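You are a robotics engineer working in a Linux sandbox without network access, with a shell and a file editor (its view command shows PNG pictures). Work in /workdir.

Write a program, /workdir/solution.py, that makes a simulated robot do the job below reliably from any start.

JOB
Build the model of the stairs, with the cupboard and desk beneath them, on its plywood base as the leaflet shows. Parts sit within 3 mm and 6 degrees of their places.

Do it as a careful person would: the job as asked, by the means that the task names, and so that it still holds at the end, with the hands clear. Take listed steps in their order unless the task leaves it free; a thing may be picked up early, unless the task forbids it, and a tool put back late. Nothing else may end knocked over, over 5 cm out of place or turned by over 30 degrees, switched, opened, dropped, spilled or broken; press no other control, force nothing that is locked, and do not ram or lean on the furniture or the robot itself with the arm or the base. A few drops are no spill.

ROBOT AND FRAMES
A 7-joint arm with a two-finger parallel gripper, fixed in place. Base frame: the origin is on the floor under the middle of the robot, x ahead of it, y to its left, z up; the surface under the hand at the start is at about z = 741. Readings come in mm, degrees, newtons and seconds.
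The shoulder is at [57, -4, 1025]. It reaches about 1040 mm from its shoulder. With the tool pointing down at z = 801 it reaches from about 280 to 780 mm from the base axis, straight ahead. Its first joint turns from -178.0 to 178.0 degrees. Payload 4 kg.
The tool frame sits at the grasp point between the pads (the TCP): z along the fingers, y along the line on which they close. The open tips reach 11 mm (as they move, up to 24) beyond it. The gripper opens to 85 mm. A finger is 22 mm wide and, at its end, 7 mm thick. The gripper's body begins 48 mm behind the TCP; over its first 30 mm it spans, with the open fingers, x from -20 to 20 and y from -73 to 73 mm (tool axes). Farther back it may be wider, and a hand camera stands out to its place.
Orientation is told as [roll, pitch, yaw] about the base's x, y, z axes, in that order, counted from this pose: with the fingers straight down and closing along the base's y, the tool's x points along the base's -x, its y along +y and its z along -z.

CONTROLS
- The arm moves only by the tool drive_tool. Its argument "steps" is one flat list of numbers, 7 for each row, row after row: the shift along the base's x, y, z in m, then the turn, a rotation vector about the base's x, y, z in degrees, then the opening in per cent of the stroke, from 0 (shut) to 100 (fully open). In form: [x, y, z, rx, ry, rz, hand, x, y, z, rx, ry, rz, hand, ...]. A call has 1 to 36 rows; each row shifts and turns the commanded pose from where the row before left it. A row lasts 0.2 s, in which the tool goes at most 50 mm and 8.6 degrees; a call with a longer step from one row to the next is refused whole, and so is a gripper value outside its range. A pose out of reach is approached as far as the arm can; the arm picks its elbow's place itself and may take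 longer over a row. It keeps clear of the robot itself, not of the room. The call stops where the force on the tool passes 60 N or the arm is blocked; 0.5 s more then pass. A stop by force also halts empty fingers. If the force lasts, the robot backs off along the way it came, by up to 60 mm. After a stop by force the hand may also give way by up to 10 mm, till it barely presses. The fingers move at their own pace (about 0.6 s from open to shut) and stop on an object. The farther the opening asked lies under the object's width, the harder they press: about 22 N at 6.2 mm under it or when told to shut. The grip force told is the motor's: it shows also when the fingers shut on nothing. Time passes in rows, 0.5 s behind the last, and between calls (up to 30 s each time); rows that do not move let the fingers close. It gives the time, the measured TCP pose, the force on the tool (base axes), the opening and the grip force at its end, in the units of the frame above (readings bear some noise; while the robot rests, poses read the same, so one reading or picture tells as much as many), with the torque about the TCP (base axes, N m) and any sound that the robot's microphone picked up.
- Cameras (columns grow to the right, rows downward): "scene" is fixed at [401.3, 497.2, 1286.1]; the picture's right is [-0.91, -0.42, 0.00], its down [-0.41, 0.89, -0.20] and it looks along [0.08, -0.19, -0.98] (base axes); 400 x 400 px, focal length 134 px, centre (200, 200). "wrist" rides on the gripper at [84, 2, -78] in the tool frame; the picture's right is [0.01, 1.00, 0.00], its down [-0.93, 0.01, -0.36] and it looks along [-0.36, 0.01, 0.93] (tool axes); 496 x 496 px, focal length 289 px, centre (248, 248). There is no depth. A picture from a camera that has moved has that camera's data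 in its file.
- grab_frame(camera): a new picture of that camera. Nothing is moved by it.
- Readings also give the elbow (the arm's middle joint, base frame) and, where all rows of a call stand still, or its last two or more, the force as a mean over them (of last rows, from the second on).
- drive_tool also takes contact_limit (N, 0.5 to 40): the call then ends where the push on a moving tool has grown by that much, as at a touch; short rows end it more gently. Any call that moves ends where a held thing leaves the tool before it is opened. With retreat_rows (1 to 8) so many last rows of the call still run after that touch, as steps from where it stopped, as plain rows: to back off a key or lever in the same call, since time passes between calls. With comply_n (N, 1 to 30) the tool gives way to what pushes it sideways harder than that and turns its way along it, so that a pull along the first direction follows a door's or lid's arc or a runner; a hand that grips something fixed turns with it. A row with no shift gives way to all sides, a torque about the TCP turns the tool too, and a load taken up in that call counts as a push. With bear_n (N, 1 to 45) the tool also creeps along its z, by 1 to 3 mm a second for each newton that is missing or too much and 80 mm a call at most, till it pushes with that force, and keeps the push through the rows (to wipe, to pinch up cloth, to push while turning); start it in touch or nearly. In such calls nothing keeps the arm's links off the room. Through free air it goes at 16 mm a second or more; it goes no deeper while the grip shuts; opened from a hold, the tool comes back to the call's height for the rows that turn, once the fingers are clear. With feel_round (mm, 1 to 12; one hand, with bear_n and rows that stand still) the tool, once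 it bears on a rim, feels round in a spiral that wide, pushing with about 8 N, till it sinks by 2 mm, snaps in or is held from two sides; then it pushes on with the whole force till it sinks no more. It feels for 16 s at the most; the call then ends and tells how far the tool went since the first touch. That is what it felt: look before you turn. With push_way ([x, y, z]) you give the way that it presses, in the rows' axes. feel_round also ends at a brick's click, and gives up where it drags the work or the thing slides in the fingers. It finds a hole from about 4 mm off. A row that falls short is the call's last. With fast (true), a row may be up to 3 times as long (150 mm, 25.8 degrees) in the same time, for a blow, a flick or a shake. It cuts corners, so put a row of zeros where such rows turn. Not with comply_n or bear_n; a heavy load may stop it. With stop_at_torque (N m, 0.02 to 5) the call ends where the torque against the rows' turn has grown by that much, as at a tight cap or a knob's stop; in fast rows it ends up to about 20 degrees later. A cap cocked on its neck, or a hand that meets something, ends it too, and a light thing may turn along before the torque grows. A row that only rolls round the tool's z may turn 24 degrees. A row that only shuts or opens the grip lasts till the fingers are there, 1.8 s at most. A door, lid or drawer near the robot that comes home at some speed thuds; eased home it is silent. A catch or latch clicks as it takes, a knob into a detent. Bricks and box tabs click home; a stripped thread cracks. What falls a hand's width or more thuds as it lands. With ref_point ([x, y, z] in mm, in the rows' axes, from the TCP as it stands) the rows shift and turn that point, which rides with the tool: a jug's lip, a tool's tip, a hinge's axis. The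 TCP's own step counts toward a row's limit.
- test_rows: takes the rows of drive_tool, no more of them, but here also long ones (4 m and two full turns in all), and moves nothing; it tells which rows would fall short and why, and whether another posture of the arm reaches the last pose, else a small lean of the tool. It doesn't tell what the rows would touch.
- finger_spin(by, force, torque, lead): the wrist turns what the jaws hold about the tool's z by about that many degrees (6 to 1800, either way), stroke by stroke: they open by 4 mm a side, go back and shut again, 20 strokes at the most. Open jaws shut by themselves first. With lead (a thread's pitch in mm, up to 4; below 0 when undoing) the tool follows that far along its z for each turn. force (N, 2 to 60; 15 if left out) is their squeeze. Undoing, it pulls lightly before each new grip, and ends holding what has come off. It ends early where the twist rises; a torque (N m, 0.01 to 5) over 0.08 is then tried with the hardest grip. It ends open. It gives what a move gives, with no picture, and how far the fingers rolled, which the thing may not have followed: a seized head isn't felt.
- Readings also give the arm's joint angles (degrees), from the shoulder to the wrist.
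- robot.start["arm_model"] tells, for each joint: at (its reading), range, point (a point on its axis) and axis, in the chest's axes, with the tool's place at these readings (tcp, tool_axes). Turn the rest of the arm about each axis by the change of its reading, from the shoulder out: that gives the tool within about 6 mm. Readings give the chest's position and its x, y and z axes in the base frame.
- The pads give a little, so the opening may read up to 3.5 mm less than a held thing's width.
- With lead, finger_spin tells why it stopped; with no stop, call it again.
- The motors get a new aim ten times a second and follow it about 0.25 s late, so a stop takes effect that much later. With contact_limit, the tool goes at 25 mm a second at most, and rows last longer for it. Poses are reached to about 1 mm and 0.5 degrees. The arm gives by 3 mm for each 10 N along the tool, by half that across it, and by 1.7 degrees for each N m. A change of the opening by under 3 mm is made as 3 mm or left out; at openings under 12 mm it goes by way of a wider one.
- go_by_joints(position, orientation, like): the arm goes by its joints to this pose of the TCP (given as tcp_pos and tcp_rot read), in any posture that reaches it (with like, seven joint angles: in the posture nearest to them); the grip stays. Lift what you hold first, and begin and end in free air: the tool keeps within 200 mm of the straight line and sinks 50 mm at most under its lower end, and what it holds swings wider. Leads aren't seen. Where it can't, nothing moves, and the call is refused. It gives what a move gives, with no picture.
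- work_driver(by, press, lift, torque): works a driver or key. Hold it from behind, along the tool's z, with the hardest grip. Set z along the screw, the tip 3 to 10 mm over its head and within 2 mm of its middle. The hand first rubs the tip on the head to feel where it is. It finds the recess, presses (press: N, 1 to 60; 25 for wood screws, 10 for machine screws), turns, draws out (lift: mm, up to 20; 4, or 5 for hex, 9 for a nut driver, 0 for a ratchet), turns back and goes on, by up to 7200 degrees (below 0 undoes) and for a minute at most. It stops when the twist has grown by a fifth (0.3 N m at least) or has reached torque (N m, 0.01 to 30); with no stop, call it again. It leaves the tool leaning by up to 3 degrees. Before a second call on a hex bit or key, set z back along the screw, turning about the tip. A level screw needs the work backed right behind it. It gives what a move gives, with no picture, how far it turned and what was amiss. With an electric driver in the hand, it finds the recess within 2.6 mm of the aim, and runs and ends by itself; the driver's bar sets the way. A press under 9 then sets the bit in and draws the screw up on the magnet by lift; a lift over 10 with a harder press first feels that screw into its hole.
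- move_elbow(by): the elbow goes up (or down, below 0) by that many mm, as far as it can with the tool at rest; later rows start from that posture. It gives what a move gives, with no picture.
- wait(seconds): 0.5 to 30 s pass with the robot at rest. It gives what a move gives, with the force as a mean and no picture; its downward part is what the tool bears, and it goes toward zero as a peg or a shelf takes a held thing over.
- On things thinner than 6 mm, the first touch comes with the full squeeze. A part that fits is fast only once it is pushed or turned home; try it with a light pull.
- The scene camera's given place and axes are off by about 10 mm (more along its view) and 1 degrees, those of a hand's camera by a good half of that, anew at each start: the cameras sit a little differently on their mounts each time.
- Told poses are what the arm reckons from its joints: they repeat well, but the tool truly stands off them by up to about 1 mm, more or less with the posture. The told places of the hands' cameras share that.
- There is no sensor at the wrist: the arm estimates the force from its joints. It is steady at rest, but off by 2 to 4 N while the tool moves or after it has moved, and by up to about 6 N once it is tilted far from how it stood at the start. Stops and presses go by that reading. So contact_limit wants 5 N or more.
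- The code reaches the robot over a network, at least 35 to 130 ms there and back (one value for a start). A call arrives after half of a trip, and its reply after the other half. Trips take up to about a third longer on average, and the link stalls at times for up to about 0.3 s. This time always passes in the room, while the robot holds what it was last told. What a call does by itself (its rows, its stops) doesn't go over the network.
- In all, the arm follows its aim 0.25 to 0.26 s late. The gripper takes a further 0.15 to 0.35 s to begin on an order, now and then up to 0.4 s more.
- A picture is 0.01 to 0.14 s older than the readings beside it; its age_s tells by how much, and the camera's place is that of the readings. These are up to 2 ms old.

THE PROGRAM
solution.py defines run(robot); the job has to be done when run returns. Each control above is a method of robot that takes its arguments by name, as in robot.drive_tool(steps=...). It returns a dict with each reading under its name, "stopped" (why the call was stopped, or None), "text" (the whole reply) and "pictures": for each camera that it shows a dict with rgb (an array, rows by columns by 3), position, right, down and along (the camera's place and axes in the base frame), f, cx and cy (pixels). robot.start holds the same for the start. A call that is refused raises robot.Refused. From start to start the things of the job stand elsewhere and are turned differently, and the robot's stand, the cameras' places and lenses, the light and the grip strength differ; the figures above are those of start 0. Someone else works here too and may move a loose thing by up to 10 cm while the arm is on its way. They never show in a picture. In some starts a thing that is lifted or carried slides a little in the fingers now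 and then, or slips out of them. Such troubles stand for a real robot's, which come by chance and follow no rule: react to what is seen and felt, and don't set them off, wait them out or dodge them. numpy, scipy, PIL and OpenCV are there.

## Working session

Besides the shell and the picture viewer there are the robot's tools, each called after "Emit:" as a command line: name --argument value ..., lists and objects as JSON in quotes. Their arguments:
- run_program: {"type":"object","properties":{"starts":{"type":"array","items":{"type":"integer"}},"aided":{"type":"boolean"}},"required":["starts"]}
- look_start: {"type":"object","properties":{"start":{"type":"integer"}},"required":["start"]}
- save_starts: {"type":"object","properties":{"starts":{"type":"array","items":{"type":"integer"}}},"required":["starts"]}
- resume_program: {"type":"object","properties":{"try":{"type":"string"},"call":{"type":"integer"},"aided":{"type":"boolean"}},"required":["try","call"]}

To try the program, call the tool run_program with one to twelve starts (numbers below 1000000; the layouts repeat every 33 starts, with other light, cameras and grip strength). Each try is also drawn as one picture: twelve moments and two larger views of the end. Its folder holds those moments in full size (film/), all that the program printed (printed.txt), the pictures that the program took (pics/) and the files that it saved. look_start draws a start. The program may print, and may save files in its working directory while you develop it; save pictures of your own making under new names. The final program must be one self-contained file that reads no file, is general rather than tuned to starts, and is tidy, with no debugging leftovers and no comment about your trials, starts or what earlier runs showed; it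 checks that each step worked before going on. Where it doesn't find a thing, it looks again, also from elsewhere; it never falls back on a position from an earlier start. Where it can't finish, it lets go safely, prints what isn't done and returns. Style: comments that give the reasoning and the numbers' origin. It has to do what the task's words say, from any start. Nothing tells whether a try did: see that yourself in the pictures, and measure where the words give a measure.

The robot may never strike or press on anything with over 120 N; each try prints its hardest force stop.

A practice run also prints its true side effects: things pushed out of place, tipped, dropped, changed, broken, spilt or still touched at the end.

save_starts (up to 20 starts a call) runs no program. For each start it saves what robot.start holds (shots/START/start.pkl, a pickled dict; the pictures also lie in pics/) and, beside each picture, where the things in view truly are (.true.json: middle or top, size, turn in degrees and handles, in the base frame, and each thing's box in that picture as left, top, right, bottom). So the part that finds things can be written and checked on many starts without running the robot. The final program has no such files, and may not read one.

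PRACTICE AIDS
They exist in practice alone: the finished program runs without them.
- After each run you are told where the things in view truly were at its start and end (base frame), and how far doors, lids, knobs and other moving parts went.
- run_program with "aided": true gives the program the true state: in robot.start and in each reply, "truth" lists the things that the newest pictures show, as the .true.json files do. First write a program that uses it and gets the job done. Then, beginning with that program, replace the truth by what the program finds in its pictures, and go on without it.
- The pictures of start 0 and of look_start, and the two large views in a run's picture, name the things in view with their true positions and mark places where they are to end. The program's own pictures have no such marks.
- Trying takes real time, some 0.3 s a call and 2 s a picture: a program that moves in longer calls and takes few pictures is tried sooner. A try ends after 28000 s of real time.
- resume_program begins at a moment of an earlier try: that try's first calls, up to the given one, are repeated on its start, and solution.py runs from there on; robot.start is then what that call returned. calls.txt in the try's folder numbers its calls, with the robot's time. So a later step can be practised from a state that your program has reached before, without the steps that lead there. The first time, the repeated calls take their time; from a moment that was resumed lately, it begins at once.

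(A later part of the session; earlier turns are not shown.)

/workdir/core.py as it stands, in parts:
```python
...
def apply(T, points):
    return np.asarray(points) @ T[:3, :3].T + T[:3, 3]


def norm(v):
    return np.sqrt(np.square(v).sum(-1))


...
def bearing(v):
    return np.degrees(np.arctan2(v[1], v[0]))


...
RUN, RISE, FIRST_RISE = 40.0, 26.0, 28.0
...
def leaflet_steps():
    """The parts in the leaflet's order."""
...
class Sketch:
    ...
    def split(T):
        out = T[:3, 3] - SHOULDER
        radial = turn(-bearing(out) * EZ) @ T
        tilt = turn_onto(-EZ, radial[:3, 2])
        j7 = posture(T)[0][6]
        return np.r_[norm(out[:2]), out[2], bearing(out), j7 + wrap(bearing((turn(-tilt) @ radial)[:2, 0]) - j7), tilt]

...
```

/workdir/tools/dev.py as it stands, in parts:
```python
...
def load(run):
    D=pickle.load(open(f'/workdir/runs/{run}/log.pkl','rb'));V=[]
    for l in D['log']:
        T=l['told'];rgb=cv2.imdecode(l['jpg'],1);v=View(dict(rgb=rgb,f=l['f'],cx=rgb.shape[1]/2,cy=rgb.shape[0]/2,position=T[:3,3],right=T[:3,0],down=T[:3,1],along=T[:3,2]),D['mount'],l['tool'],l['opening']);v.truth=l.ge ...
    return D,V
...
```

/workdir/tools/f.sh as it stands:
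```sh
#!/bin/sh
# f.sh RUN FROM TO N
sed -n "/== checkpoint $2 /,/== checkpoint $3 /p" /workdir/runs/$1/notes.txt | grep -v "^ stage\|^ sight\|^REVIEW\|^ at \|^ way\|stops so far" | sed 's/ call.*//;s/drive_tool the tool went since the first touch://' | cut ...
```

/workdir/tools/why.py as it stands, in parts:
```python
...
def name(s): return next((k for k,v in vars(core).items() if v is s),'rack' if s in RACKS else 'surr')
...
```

Emit:
run_program --starts '[74,77,80,81,82,83,84,85,99,110]' --aided true

```text
start 74: the program ran to its end; ended at 1103 s after 525 calls; force stops 0; side effects: none; picture: runs/033_start74/film.png
truly, at the start (base frame, mm): model cupboard middle [355.0, 405.0, 769.0], turned -22.0 degrees; model desk leg middle [463.0, 335.0, 768.0], turned -51.0 degrees; model desk well middle [510.0, 581.0, 748.0], turned -7.0 degrees; model desk lid middle [361.0, 592.0, 744.0], turned 58.0 degrees; wall string middle [526.0, 445.0, 826.0], turned 14.0 degrees; open string middle [539.0, 392.0, 823.0], turned 14.0 degrees; stair tread middle [564.0, -65.0, 754.0], turned 18.0 degrees; newel post middle [501.0, -135.0, 800.0], turned -76.0 degrees; stair tread middle [606.0, -176.0, 754.0], turned 18.0 degrees; baluster middle [491.0, -94.0, 794.0], turned -76.0 degrees; stair tread middle [660.0, -54.0, 754.0], turned 18.0 degrees; baluster middle [481.0, -49.0, 794.0], turned -76.0 degrees; stair tread middle [686.0, -180.0, 754.0], turned 27.0 degrees; baluster middle [520.0, -212.0, 794.0], turned -76.0 degrees; stair tread middle [726.0, -6.0, 754.0], turned 33.0 degrees; baluster middle [529.0, -251.0, 794.0], turned -76.0 degrees
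truly, at the end (base frame, mm): model cupboard middle [608.0, 194.0, 787.0], turned -76.0 degrees; model desk leg middle [630.0, 102.0, 778.0], turned -77.0 degrees; model desk lid middle [619.0, 136.0, 808.0], turned -77.0 degrees; wall string middle [648.0, 197.0, 833.0], turned -76.0 degrees; open string middle [570.0, 178.0, 830.0], turned -76.0 degrees; stair tread middle [585.0, 287.0, 782.0], turned -76.0 degrees; newel post middle [593.0, 83.0, 952.0], turned -45.0 degrees; stair tread middle [604.0, 209.0, 834.0], turned -76.0 degrees; baluster middle [584.0, 122.0, 920.0], turned -16.0 degrees; stair tread middle [594.0, 248.0, 808.0], turned -76.0 degrees; baluster middle [565.0, 199.0, 868.0], turned -61.0 degrees; stair tread middle [613.0, 170.0, 860.0], turned -76.0 degrees; baluster middle [574.0, 160.0, 894.0], turned -17.0 degrees; stair tread middle [632.0, 92.0, 912.0], turned -76.0 degrees; baluster middle [555.0, 238.0, 842.0], turned -13.0 degrees; stair tread middle [622.0, 131.0, 886.0], turned -76.0 degrees
Trouble: the cupboard is not where it was.
All 19 parts are seen in their places.

start 77: the program ran to its end; ended at 1489 s after 624 calls; force stops 0; side effects: none; picture: runs/033_start77/film.png
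truly, at the start (base frame, mm): model cupboard middle [278.0, 621.0, 764.0], turned 31.0 degrees; model desk leg middle [263.0, 386.0, 763.0], turned -66.0 degrees; model desk well middle [196.0, 583.0, 743.0], turned -46.0 degrees; model desk lid middle [137.0, 523.0, 749.0], turned -57.0 degrees; wall string middle [316.0, 543.0, 821.0], turned 33.0 degrees; open string middle [350.0, 487.0, 818.0], turned 27.0 degrees; stair tread middle [513.0, 66.0, 749.0], turned 39.0 degrees; newel post middle [505.0, -46.0, 795.0], turned -57.0 degrees; stair tread middle [605.0, -49.0, 749.0], turned 39.0 degrees; baluster middle [484.0, -13.0, 789.0], turned -57.0 degrees; stair tread middle [593.0, 108.0, 749.0], turned 22.0 degrees; baluster middle [436.0, 61.0, 789.0], turned -57.0 degrees; stair tread middle [681.0, 9.0, 749.0], turned 38.0 degrees; baluster middle [527.0, -80.0, 789.0], turned -57.0 degrees; stair tread middle [646.0, 175.0, 749.0], turned 29.0 degrees; baluster middle [461.0, 23.0, 789.0], turned -57.0 degrees
truly, at the end (base frame, mm): model cupboard middle [476.0, 332.0, 782.0], turned -57.0 degrees; model desk leg middle [527.0, 252.0, 773.0], turned -57.0 degrees; model desk lid middle [506.0, 280.0, 803.0], turned -57.0 degrees; wall string middle [513.0, 348.0, 828.0], turned -57.0 degrees; open string middle [445.0, 305.0, 825.0], turned -57.0 degrees; stair tread middle [532.0, 244.0, 907.0], turned -57.0 degrees; newel post middle [499.0, 223.0, 947.0], turned -12.0 degrees; stair tread middle [467.0, 345.0, 829.0], turned -57.0 degrees; baluster middle [477.0, 256.0, 915.0], turned 3.0 degrees; stair tread middle [489.0, 312.0, 855.0], turned -57.0 degrees; baluster middle [433.0, 323.0, 863.0], turned -27.0 degrees; stair tread middle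 [511.0, 278.0, 881.0], turned -57.0 degrees; baluster middle [455.0, 289.0, 889.0], turned 3.0 degrees; stair tread middle [424.0, 413.0, 777.0], turned -57.0 degrees; baluster middle [412.0, 357.0, 837.0], turned -26.0 degrees; stair tread middle [446.0, 379.0, 803.0], turned -57.0 degrees
Trouble: the cupboard slipped out of the fingers.
Trouble: the tread slipped out of the fingers.
All 19 parts are seen in their places.

start 80: the program ran to its end; ended at 1121 s after 518 calls; force stops 0; side effects: none; picture: runs/033_start80/film.png
truly, at the start (base frame, mm): model cupboard middle [191.0, 812.0, 760.0], turned 100.0 degrees; model desk leg middle [210.0, 459.0, 759.0], turned -81.0 degrees; model desk well middle [86.0, 755.0, 739.0], turned 14.0 degrees; model desk lid middle [12.0, 569.0, 744.0], turned 100.0 degrees; wall string middle [211.0, 573.0, 817.0], turned -133.0 degrees; open string middle [156.0, 603.0, 811.0], turned -126.0 degrees; stair tread middle [485.0, 212.0, 745.0], turned 35.0 degrees; newel post middle [527.0, 58.0, 790.0], turned -43.0 degrees; stair tread middle [600.0, 94.0, 745.0], turned 48.0 degrees; baluster middle [469.0, 112.0, 784.0], turned -43.0 degrees; stair tread middle [526.0, 268.0, 745.0], turned 47.0 degrees; baluster middle [438.0, 141.0, 784.0], turned -43.0 degrees; stair tread middle [630.0, 163.0, 745.0], turned 40.0 degrees; baluster middle [404.0, 172.0, 784.0], turned -43.0 degrees; stair tread middle [606.0, 334.0, 745.0], turned 41.0 degrees; baluster middle [498.0, 85.0, 784.0], turned -43.0 degrees
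truly, at the end (base frame, mm): model cupboard middle [377.0, 445.0, 778.0], turned -43.0 degrees; model desk leg middle [446.0, 380.0, 769.0], turned -43.0 degrees; model desk well middle [421.0, 404.0, 797.0], turned -43.0 degrees; model desk lid middle [419.0, 402.0, 799.0], turned -43.0 degrees; wall string middle [409.0, 470.0, 824.0], turned -43.0 degrees; open string middle [354.0, 411.0, 821.0], turned -43.0 degrees; stair tread middle [307.0, 510.0, 773.0], turned -43.0 degrees; newel post middle [425.0, 345.0, 942.0], turned 1.0 degrees; stair tread middle [424.0, 401.0, 877.0], turned -43.0 degrees; baluster middle [309.0, 454.0, 832.0], turned -13.0 degrees; stair tread middle [365.0, 455.0, 825.0], turned -43.0 degrees; baluster middle [338.0, 426.0, 858.0], turned -13.0 degrees; stair tread middle [394.0, 428.0, 851.0], turned -43.0 degrees; baluster middle [367.0, 399.0, 884.0], turned -28.0 degrees; stair tread middle [336.0, 483.0, 799.0], turned -43.0 degrees; baluster middle [397.0, 372.0, 910.0], turned 17.0 degrees
Trouble: the desk well is not where it was.
All 19 parts are seen in their places.

start 81: the program ran to its end; ended at 1306 s after 575 calls; force stops 0; side effects: none; picture: runs/033_start81/film.png
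truly, at the start (base frame, mm): model cupboard middle [142.0, 652.0, 761.0], turned -148.0 degrees; model desk leg middle [191.0, 429.0, 760.0], turned -38.0 degrees; model desk well middle [292.0, 784.0, 740.0], turned 115.0 degrees; model desk lid middle [157.0, 838.0, 736.0], turned 5.0 degrees; wall string middle [250.0, 560.0, 818.0], turned -129.0 degrees; open string middle [207.0, 595.0, 815.0], turned -129.0 degrees; stair tread middle [543.0, 233.0, 746.0], turned 52.0 degrees; newel post middle [567.0, 91.0, 791.0], turned -39.0 degrees; stair tread middle [654.0, 113.0, 746.0], turned 67.0 degrees; baluster middle [536.0, 117.0, 785.0], turned -39.0 degrees; stair tread middle [606.0, 297.0, 746.0], turned 50.0 degrees; baluster middle [468.0, 173.0, 785.0], turned -39.0 degrees; stair tread middle [701.0, 171.0, 746.0], turned 53.0 degrees; baluster middle [504.0, 143.0, 785.0], turned -39.0 degrees; stair tread middle [601.0, 443.0, 736.0], turned 44.0 degrees; baluster middle [629.0, 40.0, 785.0], turned -39.0 degrees
truly, at the end (base frame, mm): model cupboard middle [424.0, 442.0, 779.0], turned -40.0 degrees; model desk leg middle [497.0, 382.0, 770.0], turned -39.0 degrees; model desk well middle [469.0, 405.0, 798.0], turned 141.0 degrees; model desk lid middle [468.0, 403.0, 800.0], turned -40.0 degrees; wall string middle [454.0, 470.0, 825.0], turned -40.0 degrees; open string middle [403.0, 408.0, 822.0], turned -39.0 degrees; stair tread middle [380.0, 478.0, 800.0], turned -40.0 degrees; newel post middle [478.0, 346.0, 943.0], turned 5.0 degrees; stair tread middle [350.0, 504.0, 774.0], turned -40.0 degrees; baluster middle [448.0, 371.0, 911.0], turned 20.0 degrees; stair tread middle [442.0, 427.0, 852.0], turned -40.0 degrees;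 baluster middle [385.0, 422.0, 859.0], turned -10.0 degrees; stair tread middle [411.0, 453.0, 826.0], turned -40.0 degrees; baluster middle [355.0, 448.0, 833.0], turned -9.0 degrees; stair tread middle [504.0, 377.0, 904.0], turned -40.0 degrees; baluster middle [417.0, 397.0, 885.0], turned 20.0 degrees
All 19 parts are seen in their places.

start 82: the program ran to its end; ended at 1223 s after 562 calls; force stops 0; side effects: none; picture: runs/033_start82/film.png
truly, at the start (base frame, mm): model cupboard middle [377.0, 794.0, 775.0], turned -130.0 degrees; model desk leg middle [124.0, 420.0, 774.0], turned -57.0 degrees; model desk well middle [186.0, 697.0, 754.0], turned 91.0 degrees; model desk lid middle [73.0, 487.0, 750.0], turned 56.0 degrees; wall string middle [247.0, 561.0, 832.0], turned -143.0 degrees; open string middle [209.0, 616.0, 829.0], turned -149.0 degrees; stair tread middle [478.0, 176.0, 760.0], turned 29.0 degrees; newel post middle [370.0, 134.0, 805.0], turned -53.0 degrees; stair tread middle [531.0, 63.0, 760.0], turned 41.0 degrees; baluster middle [424.0, 64.0, 799.0], turned -53.0 degrees; stair tread middle [535.0, 214.0, 760.0], turned 35.0 degrees; baluster middle [472.0, 0.0, 799.0], turned -53.0 degrees; stair tread middle [613.0, 96.0, 760.0], turned 37.0 degrees; baluster middle [398.0, 98.0, 799.0], turned -53.0 degrees; stair tread middle [593.0, 246.0, 760.0], turned 27.0 degrees; baluster middle [496.0, -31.0, 799.0], turned -53.0 degrees
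truly, at the end (base frame, mm): model cupboard middle [390.0, 407.0, 793.0], turned -52.0 degrees; model desk leg middle [447.0, 332.0, 784.0], turned -53.0 degrees; model desk well middle [426.0, 360.0, 812.0], turned 127.0 degrees; model desk lid middle [423.0, 358.0, 814.0], turned -53.0 degrees; wall string middle [425.0, 426.0, 839.0], turned -53.0 degrees; open string middle [361.0, 378.0, 836.0], turned -53.0 degrees; stair tread middle [355.0, 452.0, 814.0], turned -53.0 degrees; newel post middle [299.0, 459.0, 827.0], turned 22.0 degrees; stair tread middle [380.0, 420.0, 840.0], turned -53.0 degrees; baluster middle [396.0, 332.0, 925.0], turned 6.0 degrees; stair tread middle [331.0, 484.0, 788.0], turned -53.0 degrees; baluster middle [347.0, 395.0, 873.0], turned 7.0 degrees; stair tread middle [428.0, 356.0, 892.0], turned -53.0 degrees; baluster middle [372.0, 364.0, 899.0], turned -8.0 degrees; stair tread middle [452.0, 324.0, 918.0], turned -53.0 degrees; baluster middle [324.0, 427.0, 847.0], turned -8.0 degrees
All 19 parts are seen in their places.

start 83: the program ran to its end; ended at 1545 s after 671 calls; force stops 0; side effects: none; picture: runs/033_start83/film.png
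truly, at the start (base frame, mm): model cupboard middle [153.0, 744.0, 777.0], turned -8.0 degrees; model desk leg middle [217.0, 447.0, 776.0], turned -24.0 degrees; model desk well middle [241.0, 811.0, 756.0], turned 151.0 degrees; model desk lid middle [84.0, 673.0, 751.0], turned -54.0 degrees; wall string middle [303.0, 602.0, 834.0], turned -134.0 degrees; open string middle [257.0, 622.0, 828.0], turned -128.0 degrees; stair tread middle [559.0, 223.0, 760.0], turned 42.0 degrees; stair tread middle [668.0, 137.0, 762.0], turned 51.0 degrees; stair tread middle [624.0, 299.0, 762.0], turned 55.0 degrees; stair tread middle [713.0, 185.0, 762.0], turned 51.0 degrees; stair tread middle [682.0, 370.0, 762.0], turned 63.0 degrees; stair tread middle [830.0, 327.0, 752.0], turned 42.0 degrees; handrail middle [384.0, 341.0, 767.0], turned -70.0 degrees
truly, at the end (base frame, mm): model cupboard middle [467.0, 471.0, 795.0], turned -43.0 degrees; model desk leg middle [536.0, 406.0, 786.0], turned -44.0 degrees; model desk lid middle [508.0, 428.0, 816.0], turned -44.0 degrees; wall string middle [499.0, 496.0, 841.0], turned -44.0 degrees; open string middle [444.0, 438.0, 838.0], turned -44.0 degrees; stair tread middle [514.0, 427.0, 894.0], turned -43.0 degrees; newel post middle [515.0, 371.0, 959.0], turned -29.0 degrees; stair tread middle [398.0, 538.0, 790.0], turned -44.0 degrees; baluster middle [399.0, 481.0, 849.0], turned -12.0 degrees; stair tread middle [456.0, 482.0, 842.0], turned -43.0 degrees; baluster middle [428.0, 453.0, 875.0], turned -14.0 degrees; stair tread middle [427.0, 510.0, 816.0], turned -44.0 degrees; baluster middle [457.0, 426.0, 901.0], turned 1.0 degrees; stair tread middle [485.0, 455.0, 868.0], turned 136.0 degrees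; baluster middle [486.0, 398.0, 927.0], turned 16.0 degrees; stair tread middle [542.0, 399.0, 920.0], turned 136.0 degrees
Trouble: the cupboard is not where it was.
Trouble: the desk leg does not go in.
Trouble: there is no room for the hand where it has to go.
All 19 parts are seen in their places.

start 84: the program ran to its end; ended at 1172 s after 534 calls; force stops 0; side effects: none; picture: runs/033_start84/film.png
truly, at the start (base frame, mm): model cupboard middle [123.0, 871.0, 775.0], turned 166.0 degrees; model desk leg middle [-12.0, 464.0, 774.0], turned -37.0 degrees; model desk well middle [20.0, 791.0, 754.0], turned -120.0 degrees; model desk lid middle [-50.0, 690.0, 750.0], turned -171.0 degrees; wall string middle [45.0, 654.0, 832.0], turned 48.0 degrees; open string middle [86.0, 617.0, 829.0], turned 48.0 degrees; stair tread middle [379.0, 270.0, 760.0], turned 48.0 degrees; newel post middle [415.0, 110.0, 806.0], turned -42.0 degrees; stair tread middle [466.0, 176.0, 760.0], turned 39.0 degrees; baluster middle [355.0, 163.0, 800.0], turned -42.0 degrees; stair tread middle [408.0, 325.0, 760.0], turned 46.0 degrees; baluster middle [324.0, 191.0, 800.0], turned -42.0 degrees; stair tread middle [516.0, 241.0, 760.0], turned 61.0 degrees; baluster middle [385.0, 137.0, 800.0], turned -42.0 degrees; stair tread middle [485.0, 371.0, 760.0], turned 56.0 degrees; baluster middle [290.0, 222.0, 800.0], turned -42.0 degrees
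truly, at the end (base frame, mm): model cupboard middle [255.0, 493.0, 793.0], turned -42.0 degrees; model desk leg middle [326.0, 431.0, 784.0], turned -42.0 degrees; model desk lid middle [297.0, 452.0, 814.0], turned -42.0 degrees; wall string middle [287.0, 519.0, 839.0], turned -42.0 degrees; open string middle [233.0, 460.0, 836.0], turned -42.0 degrees; stair tread middle [243.0, 504.0, 840.0], turned -42.0 degrees; newel post middle [306.0, 394.0, 958.0], turned -12.0 degrees; stair tread middle [184.0, 557.0, 788.0], turned -42.0 degrees; baluster middle [187.0, 501.0, 848.0], turned -27.0 degrees; stair tread middle [273.0, 477.0, 866.0], turned -42.0 degrees; baluster middle [217.0, 475.0, 874.0], turned -27.0 degrees; stair tread middle [303.0, 451.0, 892.0], turned -42.0 degrees; baluster middle [246.0, 448.0, 900.0], turned 18.0 degrees; stair tread middle [333.0, 424.0, 918.0], turned -42.0 degrees; baluster middle [276.0, 421.0, 926.0], turned -42.0 degrees; stair tread middle [213.0, 531.0, 814.0], turned -42.0 degrees
All 19 parts are seen in their places.

start 85: the program ran to its end; ended at 1233 s after 541 calls; force stops 0; side effects: none; picture: runs/033_start85/film.png
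truly, at the start (base frame, mm): model cupboard middle [219.0, 758.0, 768.0], turned 49.0 degrees; model desk leg middle [251.0, 445.0, 767.0], turned -47.0 degrees; model desk lid middle [97.0, 646.0, 743.0], turned 68.0 degrees; wall string middle [284.0, 622.0, 822.0], turned 34.0 degrees; open string middle [361.0, 595.0, 819.0], turned 54.0 degrees; stair tread middle [557.0, 235.0, 750.0], turned 54.0 degrees; newel post middle [604.0, 87.0, 798.0], turned -46.0 degrees; stair tread middle [686.0, 137.0, 753.0], turned 30.0 degrees; baluster middle [576.0, 116.0, 792.0], turned -46.0 degrees; stair tread middle [660.0, 265.0, 753.0], turned 51.0 degrees; baluster middle [515.0, 179.0, 792.0], turned -46.0 degrees; stair tread middle [762.0, 166.0, 753.0], turned 49.0 degrees; baluster middle [632.0, 58.0, 792.0], turned -46.0 degrees; stair tread middle [703.0, 329.0, 753.0], turned 43.0 degrees; baluster middle [659.0, 30.0, 792.0], turned -46.0 degrees; stair tread middle [806.0, 249.0, 753.0], turned 53.0 degrees
truly, at the end (base frame, mm): model cupboard middle [501.0, 452.0, 786.0], turned -46.0 degrees; model desk leg middle [566.0, 385.0, 777.0], turned -46.0 degrees; model desk well middle [542.0, 410.0, 805.0], turned 134.0 degrees; model desk lid middle [540.0, 408.0, 807.0], turned -46.0 degrees; wall string middle [533.0, 476.0, 832.0], turned -46.0 degrees; open string middle [476.0, 420.0, 829.0], turned -46.0 degrees; stair tread middle [517.0, 436.0, 859.0], turned -46.0 degrees; newel post middle [544.0, 350.0, 950.0], turned -15.0 degrees; stair tread middle [434.0, 522.0, 781.0], turned -46.0 degrees; baluster middle [516.0, 379.0, 918.0], turned 14.0 degrees; stair tread middle [462.0, 493.0, 807.0], turned -46.0 degrees; baluster middle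 [488.0, 408.0, 892.0], turned -1.0 degrees; stair tread middle [490.0, 464.0, 833.0], turned -46.0 degrees; baluster middle [461.0, 436.0, 866.0], turned 14.0 degrees; stair tread middle [545.0, 407.0, 885.0], turned -46.0 degrees; baluster middle [433.0, 465.0, 840.0], turned -1.0 degrees
Trouble: the tread slipped out of the fingers.
All 19 parts are seen in their places.

start 99: the program ran to its end; ended at 1707 s after 680 calls; force stops 0; side effects: none; picture: runs/033_start99/film.png
truly, at the start (base frame, mm): model cupboard middle [616.0, 556.0, 769.0], turned -145.0 degrees; model desk leg middle [241.0, 399.0, 768.0], turned -101.0 degrees; model desk well middle [337.0, 642.0, 748.0], turned 43.0 degrees; model desk lid middle [200.0, 604.0, 751.0], turned -174.0 degrees; wall string middle [417.0, 438.0, 824.0], turned -159.0 degrees; open string middle [391.0, 521.0, 820.0], turned -161.0 degrees; stair tread middle [441.0, 13.0, 754.0], turned 1.0 degrees; newel post middle [356.0, 18.0, 799.0], turned -77.0 degrees; stair tread middle [468.0, -158.0, 754.0], turned 13.0 degrees; baluster middle [366.0, -27.0, 793.0], turned -77.0 degrees; stair tread middle [517.0, 19.0, 754.0], turned -5.0 degrees; baluster middle [384.0, -107.0, 793.0], turned -77.0 degrees; stair tread middle [542.0, -120.0, 754.0], turned 20.0 degrees; baluster middle [393.0, -146.0, 793.0], turned -77.0 degrees; stair tread middle [603.0, 46.0, 754.0], turned 9.0 degrees; baluster middle [375.0, -68.0, 793.0], turned -77.0 degrees
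truly, at the end (base frame, mm): model cupboard middle [487.0, 258.0, 787.0], turned -77.0 degrees; model desk leg middle [508.0, 166.0, 778.0], turned 103.0 degrees; model desk well middle [500.0, 200.0, 806.0], turned 102.0 degrees; model desk lid middle [498.0, 200.0, 808.0], turned -78.0 degrees; wall string middle [528.0, 261.0, 832.0], turned -77.0 degrees; open string middle [450.0, 243.0, 830.0], turned -77.0 degrees; stair tread middle [466.0, 351.0, 782.0], turned -77.0 degrees; newel post middle [471.0, 147.0, 951.0], turned -62.0 degrees; stair tread middle [501.0, 195.0, 886.0], turned -78.0 degrees; baluster middle [463.0, 187.0, 919.0], turned -33.0 degrees; stair tread middle [492.0, 234.0, 860.0], turned -77.0 degrees; baluster middle [445.0, 264.0, 867.0], turned -47.0 degrees; stair tread middle [510.0, 156.0, 912.0], turned -77.0 degrees; baluster middle [436.0, 304.0, 841.0], turned -20.0 degrees; stair tread middle [484.0, 273.0, 834.0], turned -77.0 degrees; baluster middle [453.0, 225.0, 893.0], turned -48.0 degrees
Trouble: the desk lid lies a little otherwise than it seemed to.
Trouble: the desk lid slipped out of the fingers.
Trouble: the open string is not where it was.
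Trouble: the desk lid slipped out of the fingers.
Trouble: the open string slipped out of the fingers.
Trouble: the handrail lies a little otherwise than it seemed to.
All 19 parts are seen in their places.

start 110: the program ran to its end; ended at 1259 s after 541 calls; force stops 0; side effects: none; picture: runs/033_start110/film.png
truly, at the start (base frame, mm): model cupboard middle [278.0, 621.0, 764.0], turned 31.0 degrees; model desk leg middle [263.0, 386.0, 763.0], turned -66.0 degrees; model desk well middle [196.0, 583.0, 743.0], turned -46.0 degrees; model desk lid middle [137.0, 523.0, 749.0], turned -57.0 degrees; wall string middle [316.0, 543.0, 821.0], turned 33.0 degrees; open string middle [350.0, 487.0, 818.0], turned 27.0 degrees; stair tread middle [513.0, 66.0, 749.0], turned 39.0 degrees; newel post middle [505.0, -46.0, 795.0], turned -57.0 degrees; stair tread middle [605.0, -49.0, 749.0], turned 39.0 degrees; baluster middle [484.0, -13.0, 789.0], turned -57.0 degrees; stair tread middle [593.0, 108.0, 749.0], turned 22.0 degrees; baluster middle [436.0, 61.0, 789.0], turned -57.0 degrees; stair tread middle [681.0, 9.0, 749.0], turned 38.0 degrees; baluster middle [527.0, -80.0, 789.0], turned -57.0 degrees; stair tread middle [646.0, 175.0, 749.0], turned 29.0 degrees; baluster middle [461.0, 23.0, 789.0], turned -57.0 degrees
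truly, at the end (base frame, mm): model cupboard middle [476.0, 332.0, 782.0], turned -57.0 degrees; model desk leg middle [527.0, 253.0, 773.0], turned -57.0 degrees; model desk lid middle [505.0, 281.0, 803.0], turned -57.0 degrees; wall string middle [512.0, 349.0, 828.0], turned -57.0 degrees; open string middle [445.0, 306.0, 825.0], turned -57.0 degrees; stair tread middle [532.0, 245.0, 907.0], turned -57.0 degrees; newel post middle [498.0, 223.0, 947.0], turned -12.0 degrees; stair tread middle [424.0, 413.0, 777.0], turned -57.0 degrees; baluster middle [476.0, 257.0, 915.0], turned 2.0 degrees; stair tread middle [488.0, 312.0, 855.0], turned -58.0 degrees; baluster middle [433.0, 324.0, 863.0], turned -27.0 degrees; stair tread middle [510.0, 279.0, 881.0], turned -57.0 degrees; baluster middle [455.0, 291.0, 889.0], turned 2.0 degrees; stair tread middle [467.0, 346.0, 829.0], turned -57.0 degrees; baluster middle [412.0, 358.0, 837.0], turned -27.0 degrees; stair tread middle [445.0, 379.0, 803.0], turned -58.0 degrees
All 19 parts are seen in their places.
```

```bash
cd /workdir && rm -rf runs/*/pics; python3 tools/sm.py 033 | cut -c5-330; tools/f.sh 033_start83 1 2 50 | grep -v "^ hover"; for s in 77 110 82; do tools/f.sh 033_start$s 5 6 9 | grep "held\|HIGH"; done; grep -c HIGHER runs/033*/notes.txt | tr '\n' ' '
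```

```text
start110 found 19 min 0.5 false 0.5 | 4:~48.f 9:~79. 11:SR.. 18:R.. 19: end:2157 review sup 0.55 off 1.4 rot 0.9
start74 found 19 min 0.66 false 0.53 | 0:[not where it was] 0t1:~34. 5:~63. 16:~131. 18:R.~147.f. 19: end:1985 review sup 0.54 off 0.9 rot 0.7
start77 found 19 min 0.64 false 0.49 | 0:[drop] 0t1:R.R.. 2:~53. 8:[drop] 8t1:. 11:SS. 18:R.. 19: end:2505 review sup 0.55 off 0.9 rot 1.0
start80 found 19 min 0.67 false 0.45 | 2:[not where it was] 2t1:. 18:R.. 19:? end:1975 review sup 0.35 off 1.7 rot 1.5
start81 found 18 min 0.61 false 0.41 | 3:SS. 18:R.. 19:???? end:2252 review sup 0.29 off 1.5 rot 0.6
start82 found 18 min 0.44 false 0.46 | 5:.2 9:~100. 16:.2 17:.2 18:R..2 19:??? end:2098 review sup 0.33 off 1.9 rot 1.5
start83 found 19 min 0.64 false 0.44 | 0:[not where it was] 0t1:. 1:~38.f.f~41.f[does not go in] 1t1:N~42.~58. 2:R.~67. 5:.f 10:R.. 11:SR[it has to go] 11t2:R.. 18:R.. 19: end:2393 review sup 0.56 off 1.0 rot 0.9
start84 found 19 min 0.61 false 0.43 | 0:R~24.R.. 4:.f 18:R.. 19: end:2073 review sup 0.53 off 0.9 rot 0.9
start85 found 19 min 0.49 false 0.47 | 2:S. 4:~55. 6:~67. 9:~85. 11:[drop] 11t1:. 18:R~147.~151. 19: end:2143 review sup 0.50 off 1.3 rot 0.7
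start99 found 19 min 0.65 false 0.47 | 3:[than it seemed to] 3t1:[drop] 3t2:R[not where it was] 3t4:[drop] 3t6:SSR~86.. 5:R[drop] 5t1:R.. 18:R.[than it seemed to] 18t2:. 19: end:2909 review sup 0.57 off 1.3 rot 1.3
== checkpoint 1
pick desk leg 4.93 2.75 1.10 1.09 66 66 (5.6 0.0 48.7 | 180.0 -15.0 180.0)
 remeasure 35 0.77 (-169.5 -191.1 -18.5 | -0.1 0.1 20.0)
  [100] move_elbow  [51, 38, -12, 98, -10, 45, 102]
 remeasure 36 0.78 (-169.4 -191.2 -18.8 | 0.0 0.1 20.0)
 shut 50.00 (-0.1 0.2 0.7 | -0.3 -0.1 -0.0) [ 0.8 -0.8  0.2] 28.00 45.42
 held 37 0.78 66 (-0.6 -0.0 -0.5 | 0.1 0.4 0.0) 50.00 TRUE [-0.3 -0.2  1.4] foot 1.5 tilt 0
 held 38 0.73 68 (0.4 0.0 1.2 | 0.1 4.1 0.1) 50.00 TRUE [ 1.1 -2.4 -0.7] foot -0.3 tilt 1
 held 39 0.72 66 (1.4 -0.0 -1.1 | -0.0 1.5 -0.1) 50.00 TRUE [ 2.5 -3.4 -1.6] foot -1.4 tilt 4
 down (-0.2 0.2 9.8 | 0.0 -0.0 -0.0) [-1.   0.6  1.2] True
 push (-0.2 0.4 9.8 | 0.0 -0.0 -0.0) [-3.8 -3.3 10.5] False
  [114]  [0.6, 0.3, -0.1] [32, 56, -5, 59, -5, 65, 101]
 felt (-0.2 1.0 9.6 | 0.1 0.5 -0.9) [-4.1 -1.6  7.5] False
 held 40 0.72 66 (1.4 -0.1 -1.1 | -0.0 1.2 0.1) 50.00 TRUE [ 3.6 -3.9 -2.3] foot -3.1 tilt 6
 down (0.5 0.2 11.3 | 0.2 0.1 0.1) [0.5 0.5 0.8] True
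 push (0.7 0.2 11.2 | -0.0 0.2 0.1) [-1.4  0.   8.9] False
  [120]  [-0.2, -0.7, 0.2] [32, 56, -7, 59, -2, 65, 102]
 felt (1.3 -0.3 11.3 | 0.3 -0.3 1.7) [0.  2.5 7.3] False
 held 41 0.61 66 (-0.1 0.0 1.2 | 0.1 5.7 0.3) 50.00 TRUE [ 3.8 -4.5 -2.1] foot -2.5 tilt 7
 down (-0.6 -1.9 9.8 | -0.1 0.4 0.1) [-0.5 -1.8  1.1] True
 push (0.1 -1.8 10.0 | -0.1 0.0 0.1) [-3.4 -3.2  9.5] False
  [126]  [3.7, -5.6, -1.1] [35, 55, -5, 62, 2, 63, 96]
 felt (6.7 -2.9 9.1 | 0.1 -0.2 -0.5) [3.  3.  9.9] False
TROUBLE the desk leg does not go in
== checkpoint 1t1
 NOT ARRIVED (2.1 -1.4 3.7 | 0.6 -0.1 -0.1) [ 0.5 -1.1 -0.6] [ 61.  38. -11.  98.   6.  44.  82.]
 held 42 0.68 68 (-3.6 0.0 -0.7 | -0.0 -8.2 -0.1) 50.00 TRUE [ 0.2 -0.5 -0.1] foot 0.7 tilt 8
 held 43 0.73 68 (-0.6 0.0 0.8 | -0.0 0.1 0.0) 50.00 TRUE [ 0.5 -0.   0.7] foot 0.8 tilt 0
 down (-0.0 0.0 0.1 | 0.0 -0.1 -0.1) [ 0.9 -0.3  0.3] True J [ 52.  42. -17. 100.   1.  40.  91.] [ 236.1  219.  1337.9]
 hunt [44, 45, 46] 0.71 (-169.9 -191.4 -0.3 | 0.1 -0.1 -159.7)
 hunt [47, 48, 49] 0.76 (-170.0 -191.1 -0.2 | 0.1 0.2 20.2)
pick desk leg 5.44 2.75 1.35 1.34 66 66 (5.6 0.0 48.7 | 180.0 -15.0 180.0)
 remeasure 54 0.76 (-169.4 -191.2 -18.5 | 0.2 0.1 20.4)
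  [164] move_elbow  [52, 38, -9, 98, -12, 46, 105]
 remeasure 55 0.76 (-169.6 -190.7 -18.5 | 0.2 0.0 20.4)
 shut 50.00 (0.2 -0.0 0.1 | -0.1 0.2 0.1) [ 0.8 -1.2 -0.4] 29.70 45.42
 held 56 0.75 67 (-0.6 -0.0 -0.1 | 0.1 0.1 0.1) 50.00 TRUE [ 0.1 -0.1  0.4] foot 0.5 tilt 0
 held 57 0.76 68 (-1.0 0.0 0.5 | 0.2 0.3 0.1) 50.00 TRUE [-0.3 -0.9  1.5] foot 1.6 tilt 1
 held 58 0.77 67 (-0.3 0.2 0.4 | -0.0 2.6 -0.0) 50.00 TRUE [ 0.1 -1.1  0.4] foot 0.7 tilt 1
 down (-1.4 0.3 -0.4 | 0.1 0.3 0.1) [-0.2  1.6  1.2] True
INSPECT desk leg 0.52 (0.4 -0.3 -0.3 | 0.1 0.0 0.3) TRUE [-0.1 -1.8  0.4] foot 0.4 tilt 0
== checkpoint 2
 held 70 0.90 95 (-0.7 0.2 -0.3 | 0.1 0.2 -0.3) 12.00 TRUE [-0.3 -0.2  1. ] foot 1.1 tilt 0
 held 71 0.86 95 (-0.8 0.3 -0.3 | 0.2 0.2 -0.2) 12.00 TRUE [-0.1 -0.3  0.9] foot 1.0 tilt 0
 held 72 0.87 95 (-0.8 0.2 -0.3 | 0.2 0.1 -0.2) 12.00 TRUE [-0.4  0.2  1. ] foot 1.1 tilt 0
 held 53 0.85 133 (-0.1 0.2 0.9 | 0.0 0.1 -0.1) 12.10 TRUE [-0.4 -0.8  1.2] foot 1.2 tilt 0
 held 54 0.83 134 (-0.2 0.1 0.9 | 0.0 0.0 -0.0) 12.10 TRUE [-0.4  0.3  1.6] foot 1.1 tilt 0
 held 55 0.84 134 (-0.2 0.1 0.9 | 0.0 0.0 0.0) 12.10 TRUE [-0.1 -0.4  1.5] foot 1.1 tilt 0
 held 72 0.73 126 (-0.4 -0.0 0.0 | -0.0 -0.5 0.1) 12.10 TRUE [-0.7  0.5 -0. ] foot -0.1 tilt 1
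 held 73 0.69 131 (-0.3 -0.2 0.1 | 0.3 -0.5 0.2) 12.10 TRUE [0.2 1.  1.3] foot 0.3 tilt 1
 held 74 0.71 131 (-0.4 -0.1 0.2 | 0.2 -0.4 0.1) 12.10 TRUE [-0.   0.9  0.9] foot 1.1 tilt 0
runs/033_start110/notes.txt:0 runs/033_start74/notes.txt:1 runs/033_start77/notes.txt:1 runs/033_start80/notes.txt:0 runs/033_start81/notes.txt:0 runs/033_start82/notes.txt:0 runs/033_start83/notes.txt:0 runs/033_start84/notes.txt:0 runs/033_start85/notes.txt:0 runs/033_start99/notes.txt:0 
```

```bash
cd /workdir && ls runs/033_start82; cat > tools/chk.py <<'E'
# chk.py RUN : true end state (aided logs) against the leaflet's places
from dev import *
import glob
for d in sorted(glob.glob(f'/workdir/runs/{sys.argv[1]}*')):
    D=pickle.load(open(d+'/log.pkl','rb'));base=D['base'];tr={}
    for l in D['log'][-4:]:
        for t in l['truth'] or []: tr[t['name'],tuple(np.round(np.array(t['centre'])/8))]=t
    if '-v' in sys.argv: print(sorted(set(k[0] for k in tr)),[t for t in tr.values() if 'rail' in t['name'] or 'base' in t['name']])
    offs=[]
    for p in leaflet_steps():
        c=apply(base@p.place,p.shape.centre)
        near=[t for t in tr.values() if t['name'].split()[-1]==p.kind.name.split()[-1] and p.kind.name in t['name']]
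        t=min(near,key=lambda t:norm(t['centre']-c),default=None)
        offs.append((p.kind.name,None,0,0) if t is None or norm(t['centre']-c)>40 else (p.kind.name,t['centre']-c,t.get('tilt') or 0,abs((t.get('turn',0)-bearing(base[:2,0])+90)%180-90)*p.shape.flat_sided))
    m=np.median([o[1] for o in offs if o[1] is not None],0)
    print(d[-8:],'frame',m.round(1),'worst',max((round(float(norm(o[1]-m)),1),o[0]) for o in offs if o[1] is not None),'tilt',max((o[2],o[0]) for o in offs),'turn',max((round(float(o[3]),1),o[0]) for o in offs),'unlisted',[o[0] for o in offs if o[1] is None])
E
cd tools; python3 chk.py 033_start82 -v | cut -c1-1200; grep "^found\|next" ../runs/033_start82/notes.txt | cut -c1-40 | tr '\n' ';';echo; grep "^found\|next" ../runs/033_start81/notes.txt | cut -c1-40 | tr '\n' ';'
```

```text
calls.txt
film
film.png
log.pkl
notes.txt
printed.txt
solution.py
['baluster', 'model cupboard', 'model desk leg', 'model desk lid', 'model desk well', 'newel post', 'open string', 'stair tread', 'wall string'] []
_start82 frame [-0.   0.8  0.5] worst (1.0, 'tread') tilt (0, 'wall string') turn (52.6, 'wall string') unlisted ['newel post', 'handrail']
found open string 0.74 (-281.4 -15.1 3.0;   next open string 0.30 (-279.8 0.4 2.6;found wall string 0.66 (-215.3 -18.2 2.5;found cupboard 0.65 (-322.6 233.5 -0.2 |;   next cupboard 0.17 (-270.7 -166.5 2.3;found desk well 0.78 (-359.7 15.3 -0.5 |;   next desk well 0.33 (225.5 -69.5 0.2 ;found handrail 0.44 (-28.5 -174.2 17.4 |;found newel post 0.56 (327.1 -181.5 5.0 ;found newel post 0.50 (199.4 -181.2 5.1 ;   next newel post 0.16 (-318.1 205.1 4.;found baluster 0.76 (367.0 -181.3 5.1 | ;found baluster 0.74 (406.9 -181.3 5.2 | ;found baluster 0.71 (287.2 -181.3 5.2 | ;found baluster 0.55 (245.3 -181.2 5.1 | ;   next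 baluster 0.08 (-168.2 297.6 5.9 ;found tread 0.79 (231.5 -70.1 10.3 | 0.0;found tread 0.77 (353.2 -97.1 10.5 | 0.1;found tread 0.72 (235.1 -1.0 10.3 | -0.0;found tread 0.69 (245.0 64.2 10.2 | 0.0 ;found tread 0.67 (382.0 59.8 10.2 | -0.0;found tread 0.67 (376.4 -12.0 10.0 | -0.;   next tread 0.46 (-256.6 -205.4 5.7 | ;found desk lid 0.79 (-264.7 -202.1 7.3 |;   next desk lid 0.02 (347.7 -100.5 4.0 ;
found open string 0.78 (-269.8 -20.2 2.1;   next open string 0.35 (-269.7 -4.9 2.;found wall string 0.71 (-214.8 -20.1 2.4;found cupboard 0.71 (-354.1 -10.0 -0.7 |;   next cupboard 0.21 (-132.1 316.0 2.1 ;found desk well 0.76 (-325.3 180.5 -0.4 ;   next desk well 0.36 (221.4 4.2 0.9 | ;found handrail 0.61 (1.3 -160.2 16.8 | -;found newel post 0.62 (368.5 -180.4 4.5 ;found newel post 0.61 (328.4 -180.3 4.7 ;   next newel post 0.06 (178.8 122.2 3.7;found baluster 0.71 (246.4 -179.8 5.1 | ;found baluster 0.71 (200.5 -180.0 4.8 | ;found baluster 0.67 (408.2 -179.8 5.1 | ;found baluster 0.66 (288.3 -179.8 5.0 | ;   next baluster 0.09 (-148.7 248.5 5.2 ;found tread 0.80 (381.1 -107.8 10.3 | -0;found tread 0.77 (219.9 -85.9 9.9 | 0.0 ;found tread 0.75 (384.4 62.4 9.5 | -0.0 ;found tread 0.74 (227.2 4.0 9.4 | -0.2 -;found tread 0.74 (130.4 113.4 -0.4 | -0.;found tread 0.73 (381.3 -32.7 9.5 | 0.1 ;   next tread 0.41 (212.0 4.2 8.9 | -0.2;found desk lid 0.77 (-465.9 138.8 7.5 | ;
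```

```bash
cd /workdir; ls; ls runs | tail -20; cat build.sh; wc -l src/*.py; df -h . | tail -1
```

```text
build.sh
core.py
data
pics
runs
shots
solution.py
src
start0
tools
v
032_start35
032_start66
032_start70
032_start72
032_start74
032_start75
032_start76
032_start77
032_start78
032_start79
033_start110
033_start74
033_start77
033_start80
033_start81
033_start82
033_start83
033_start84
033_start85
033_start99
#!/bin/sh
# build.sh [dev file]: core.py = the program; solution.py = program (+ dev file)
cd /workdir; cat src/*.py > core.py
if [ -n "$1" ]; then cat core.py tools/devlog.py "$@" > solution.py; else cp core.py solution.py; fi
    18 src/05_dev.py
   262 src/10_geometry.py
   132 src/20_models.py
   169 src/25_plan.py
   209 src/30_vision.py
   203 src/40_search.py
   162 src/50_arm.py
   325 src/60_bench.py
   260 src/70_finder.py
   311 src/80_hands.py
   156 src/85_nudge.py
   261 src/90_builder.py
  2468 total
/dev/vda        252G  3.2G   78G   4% /
```

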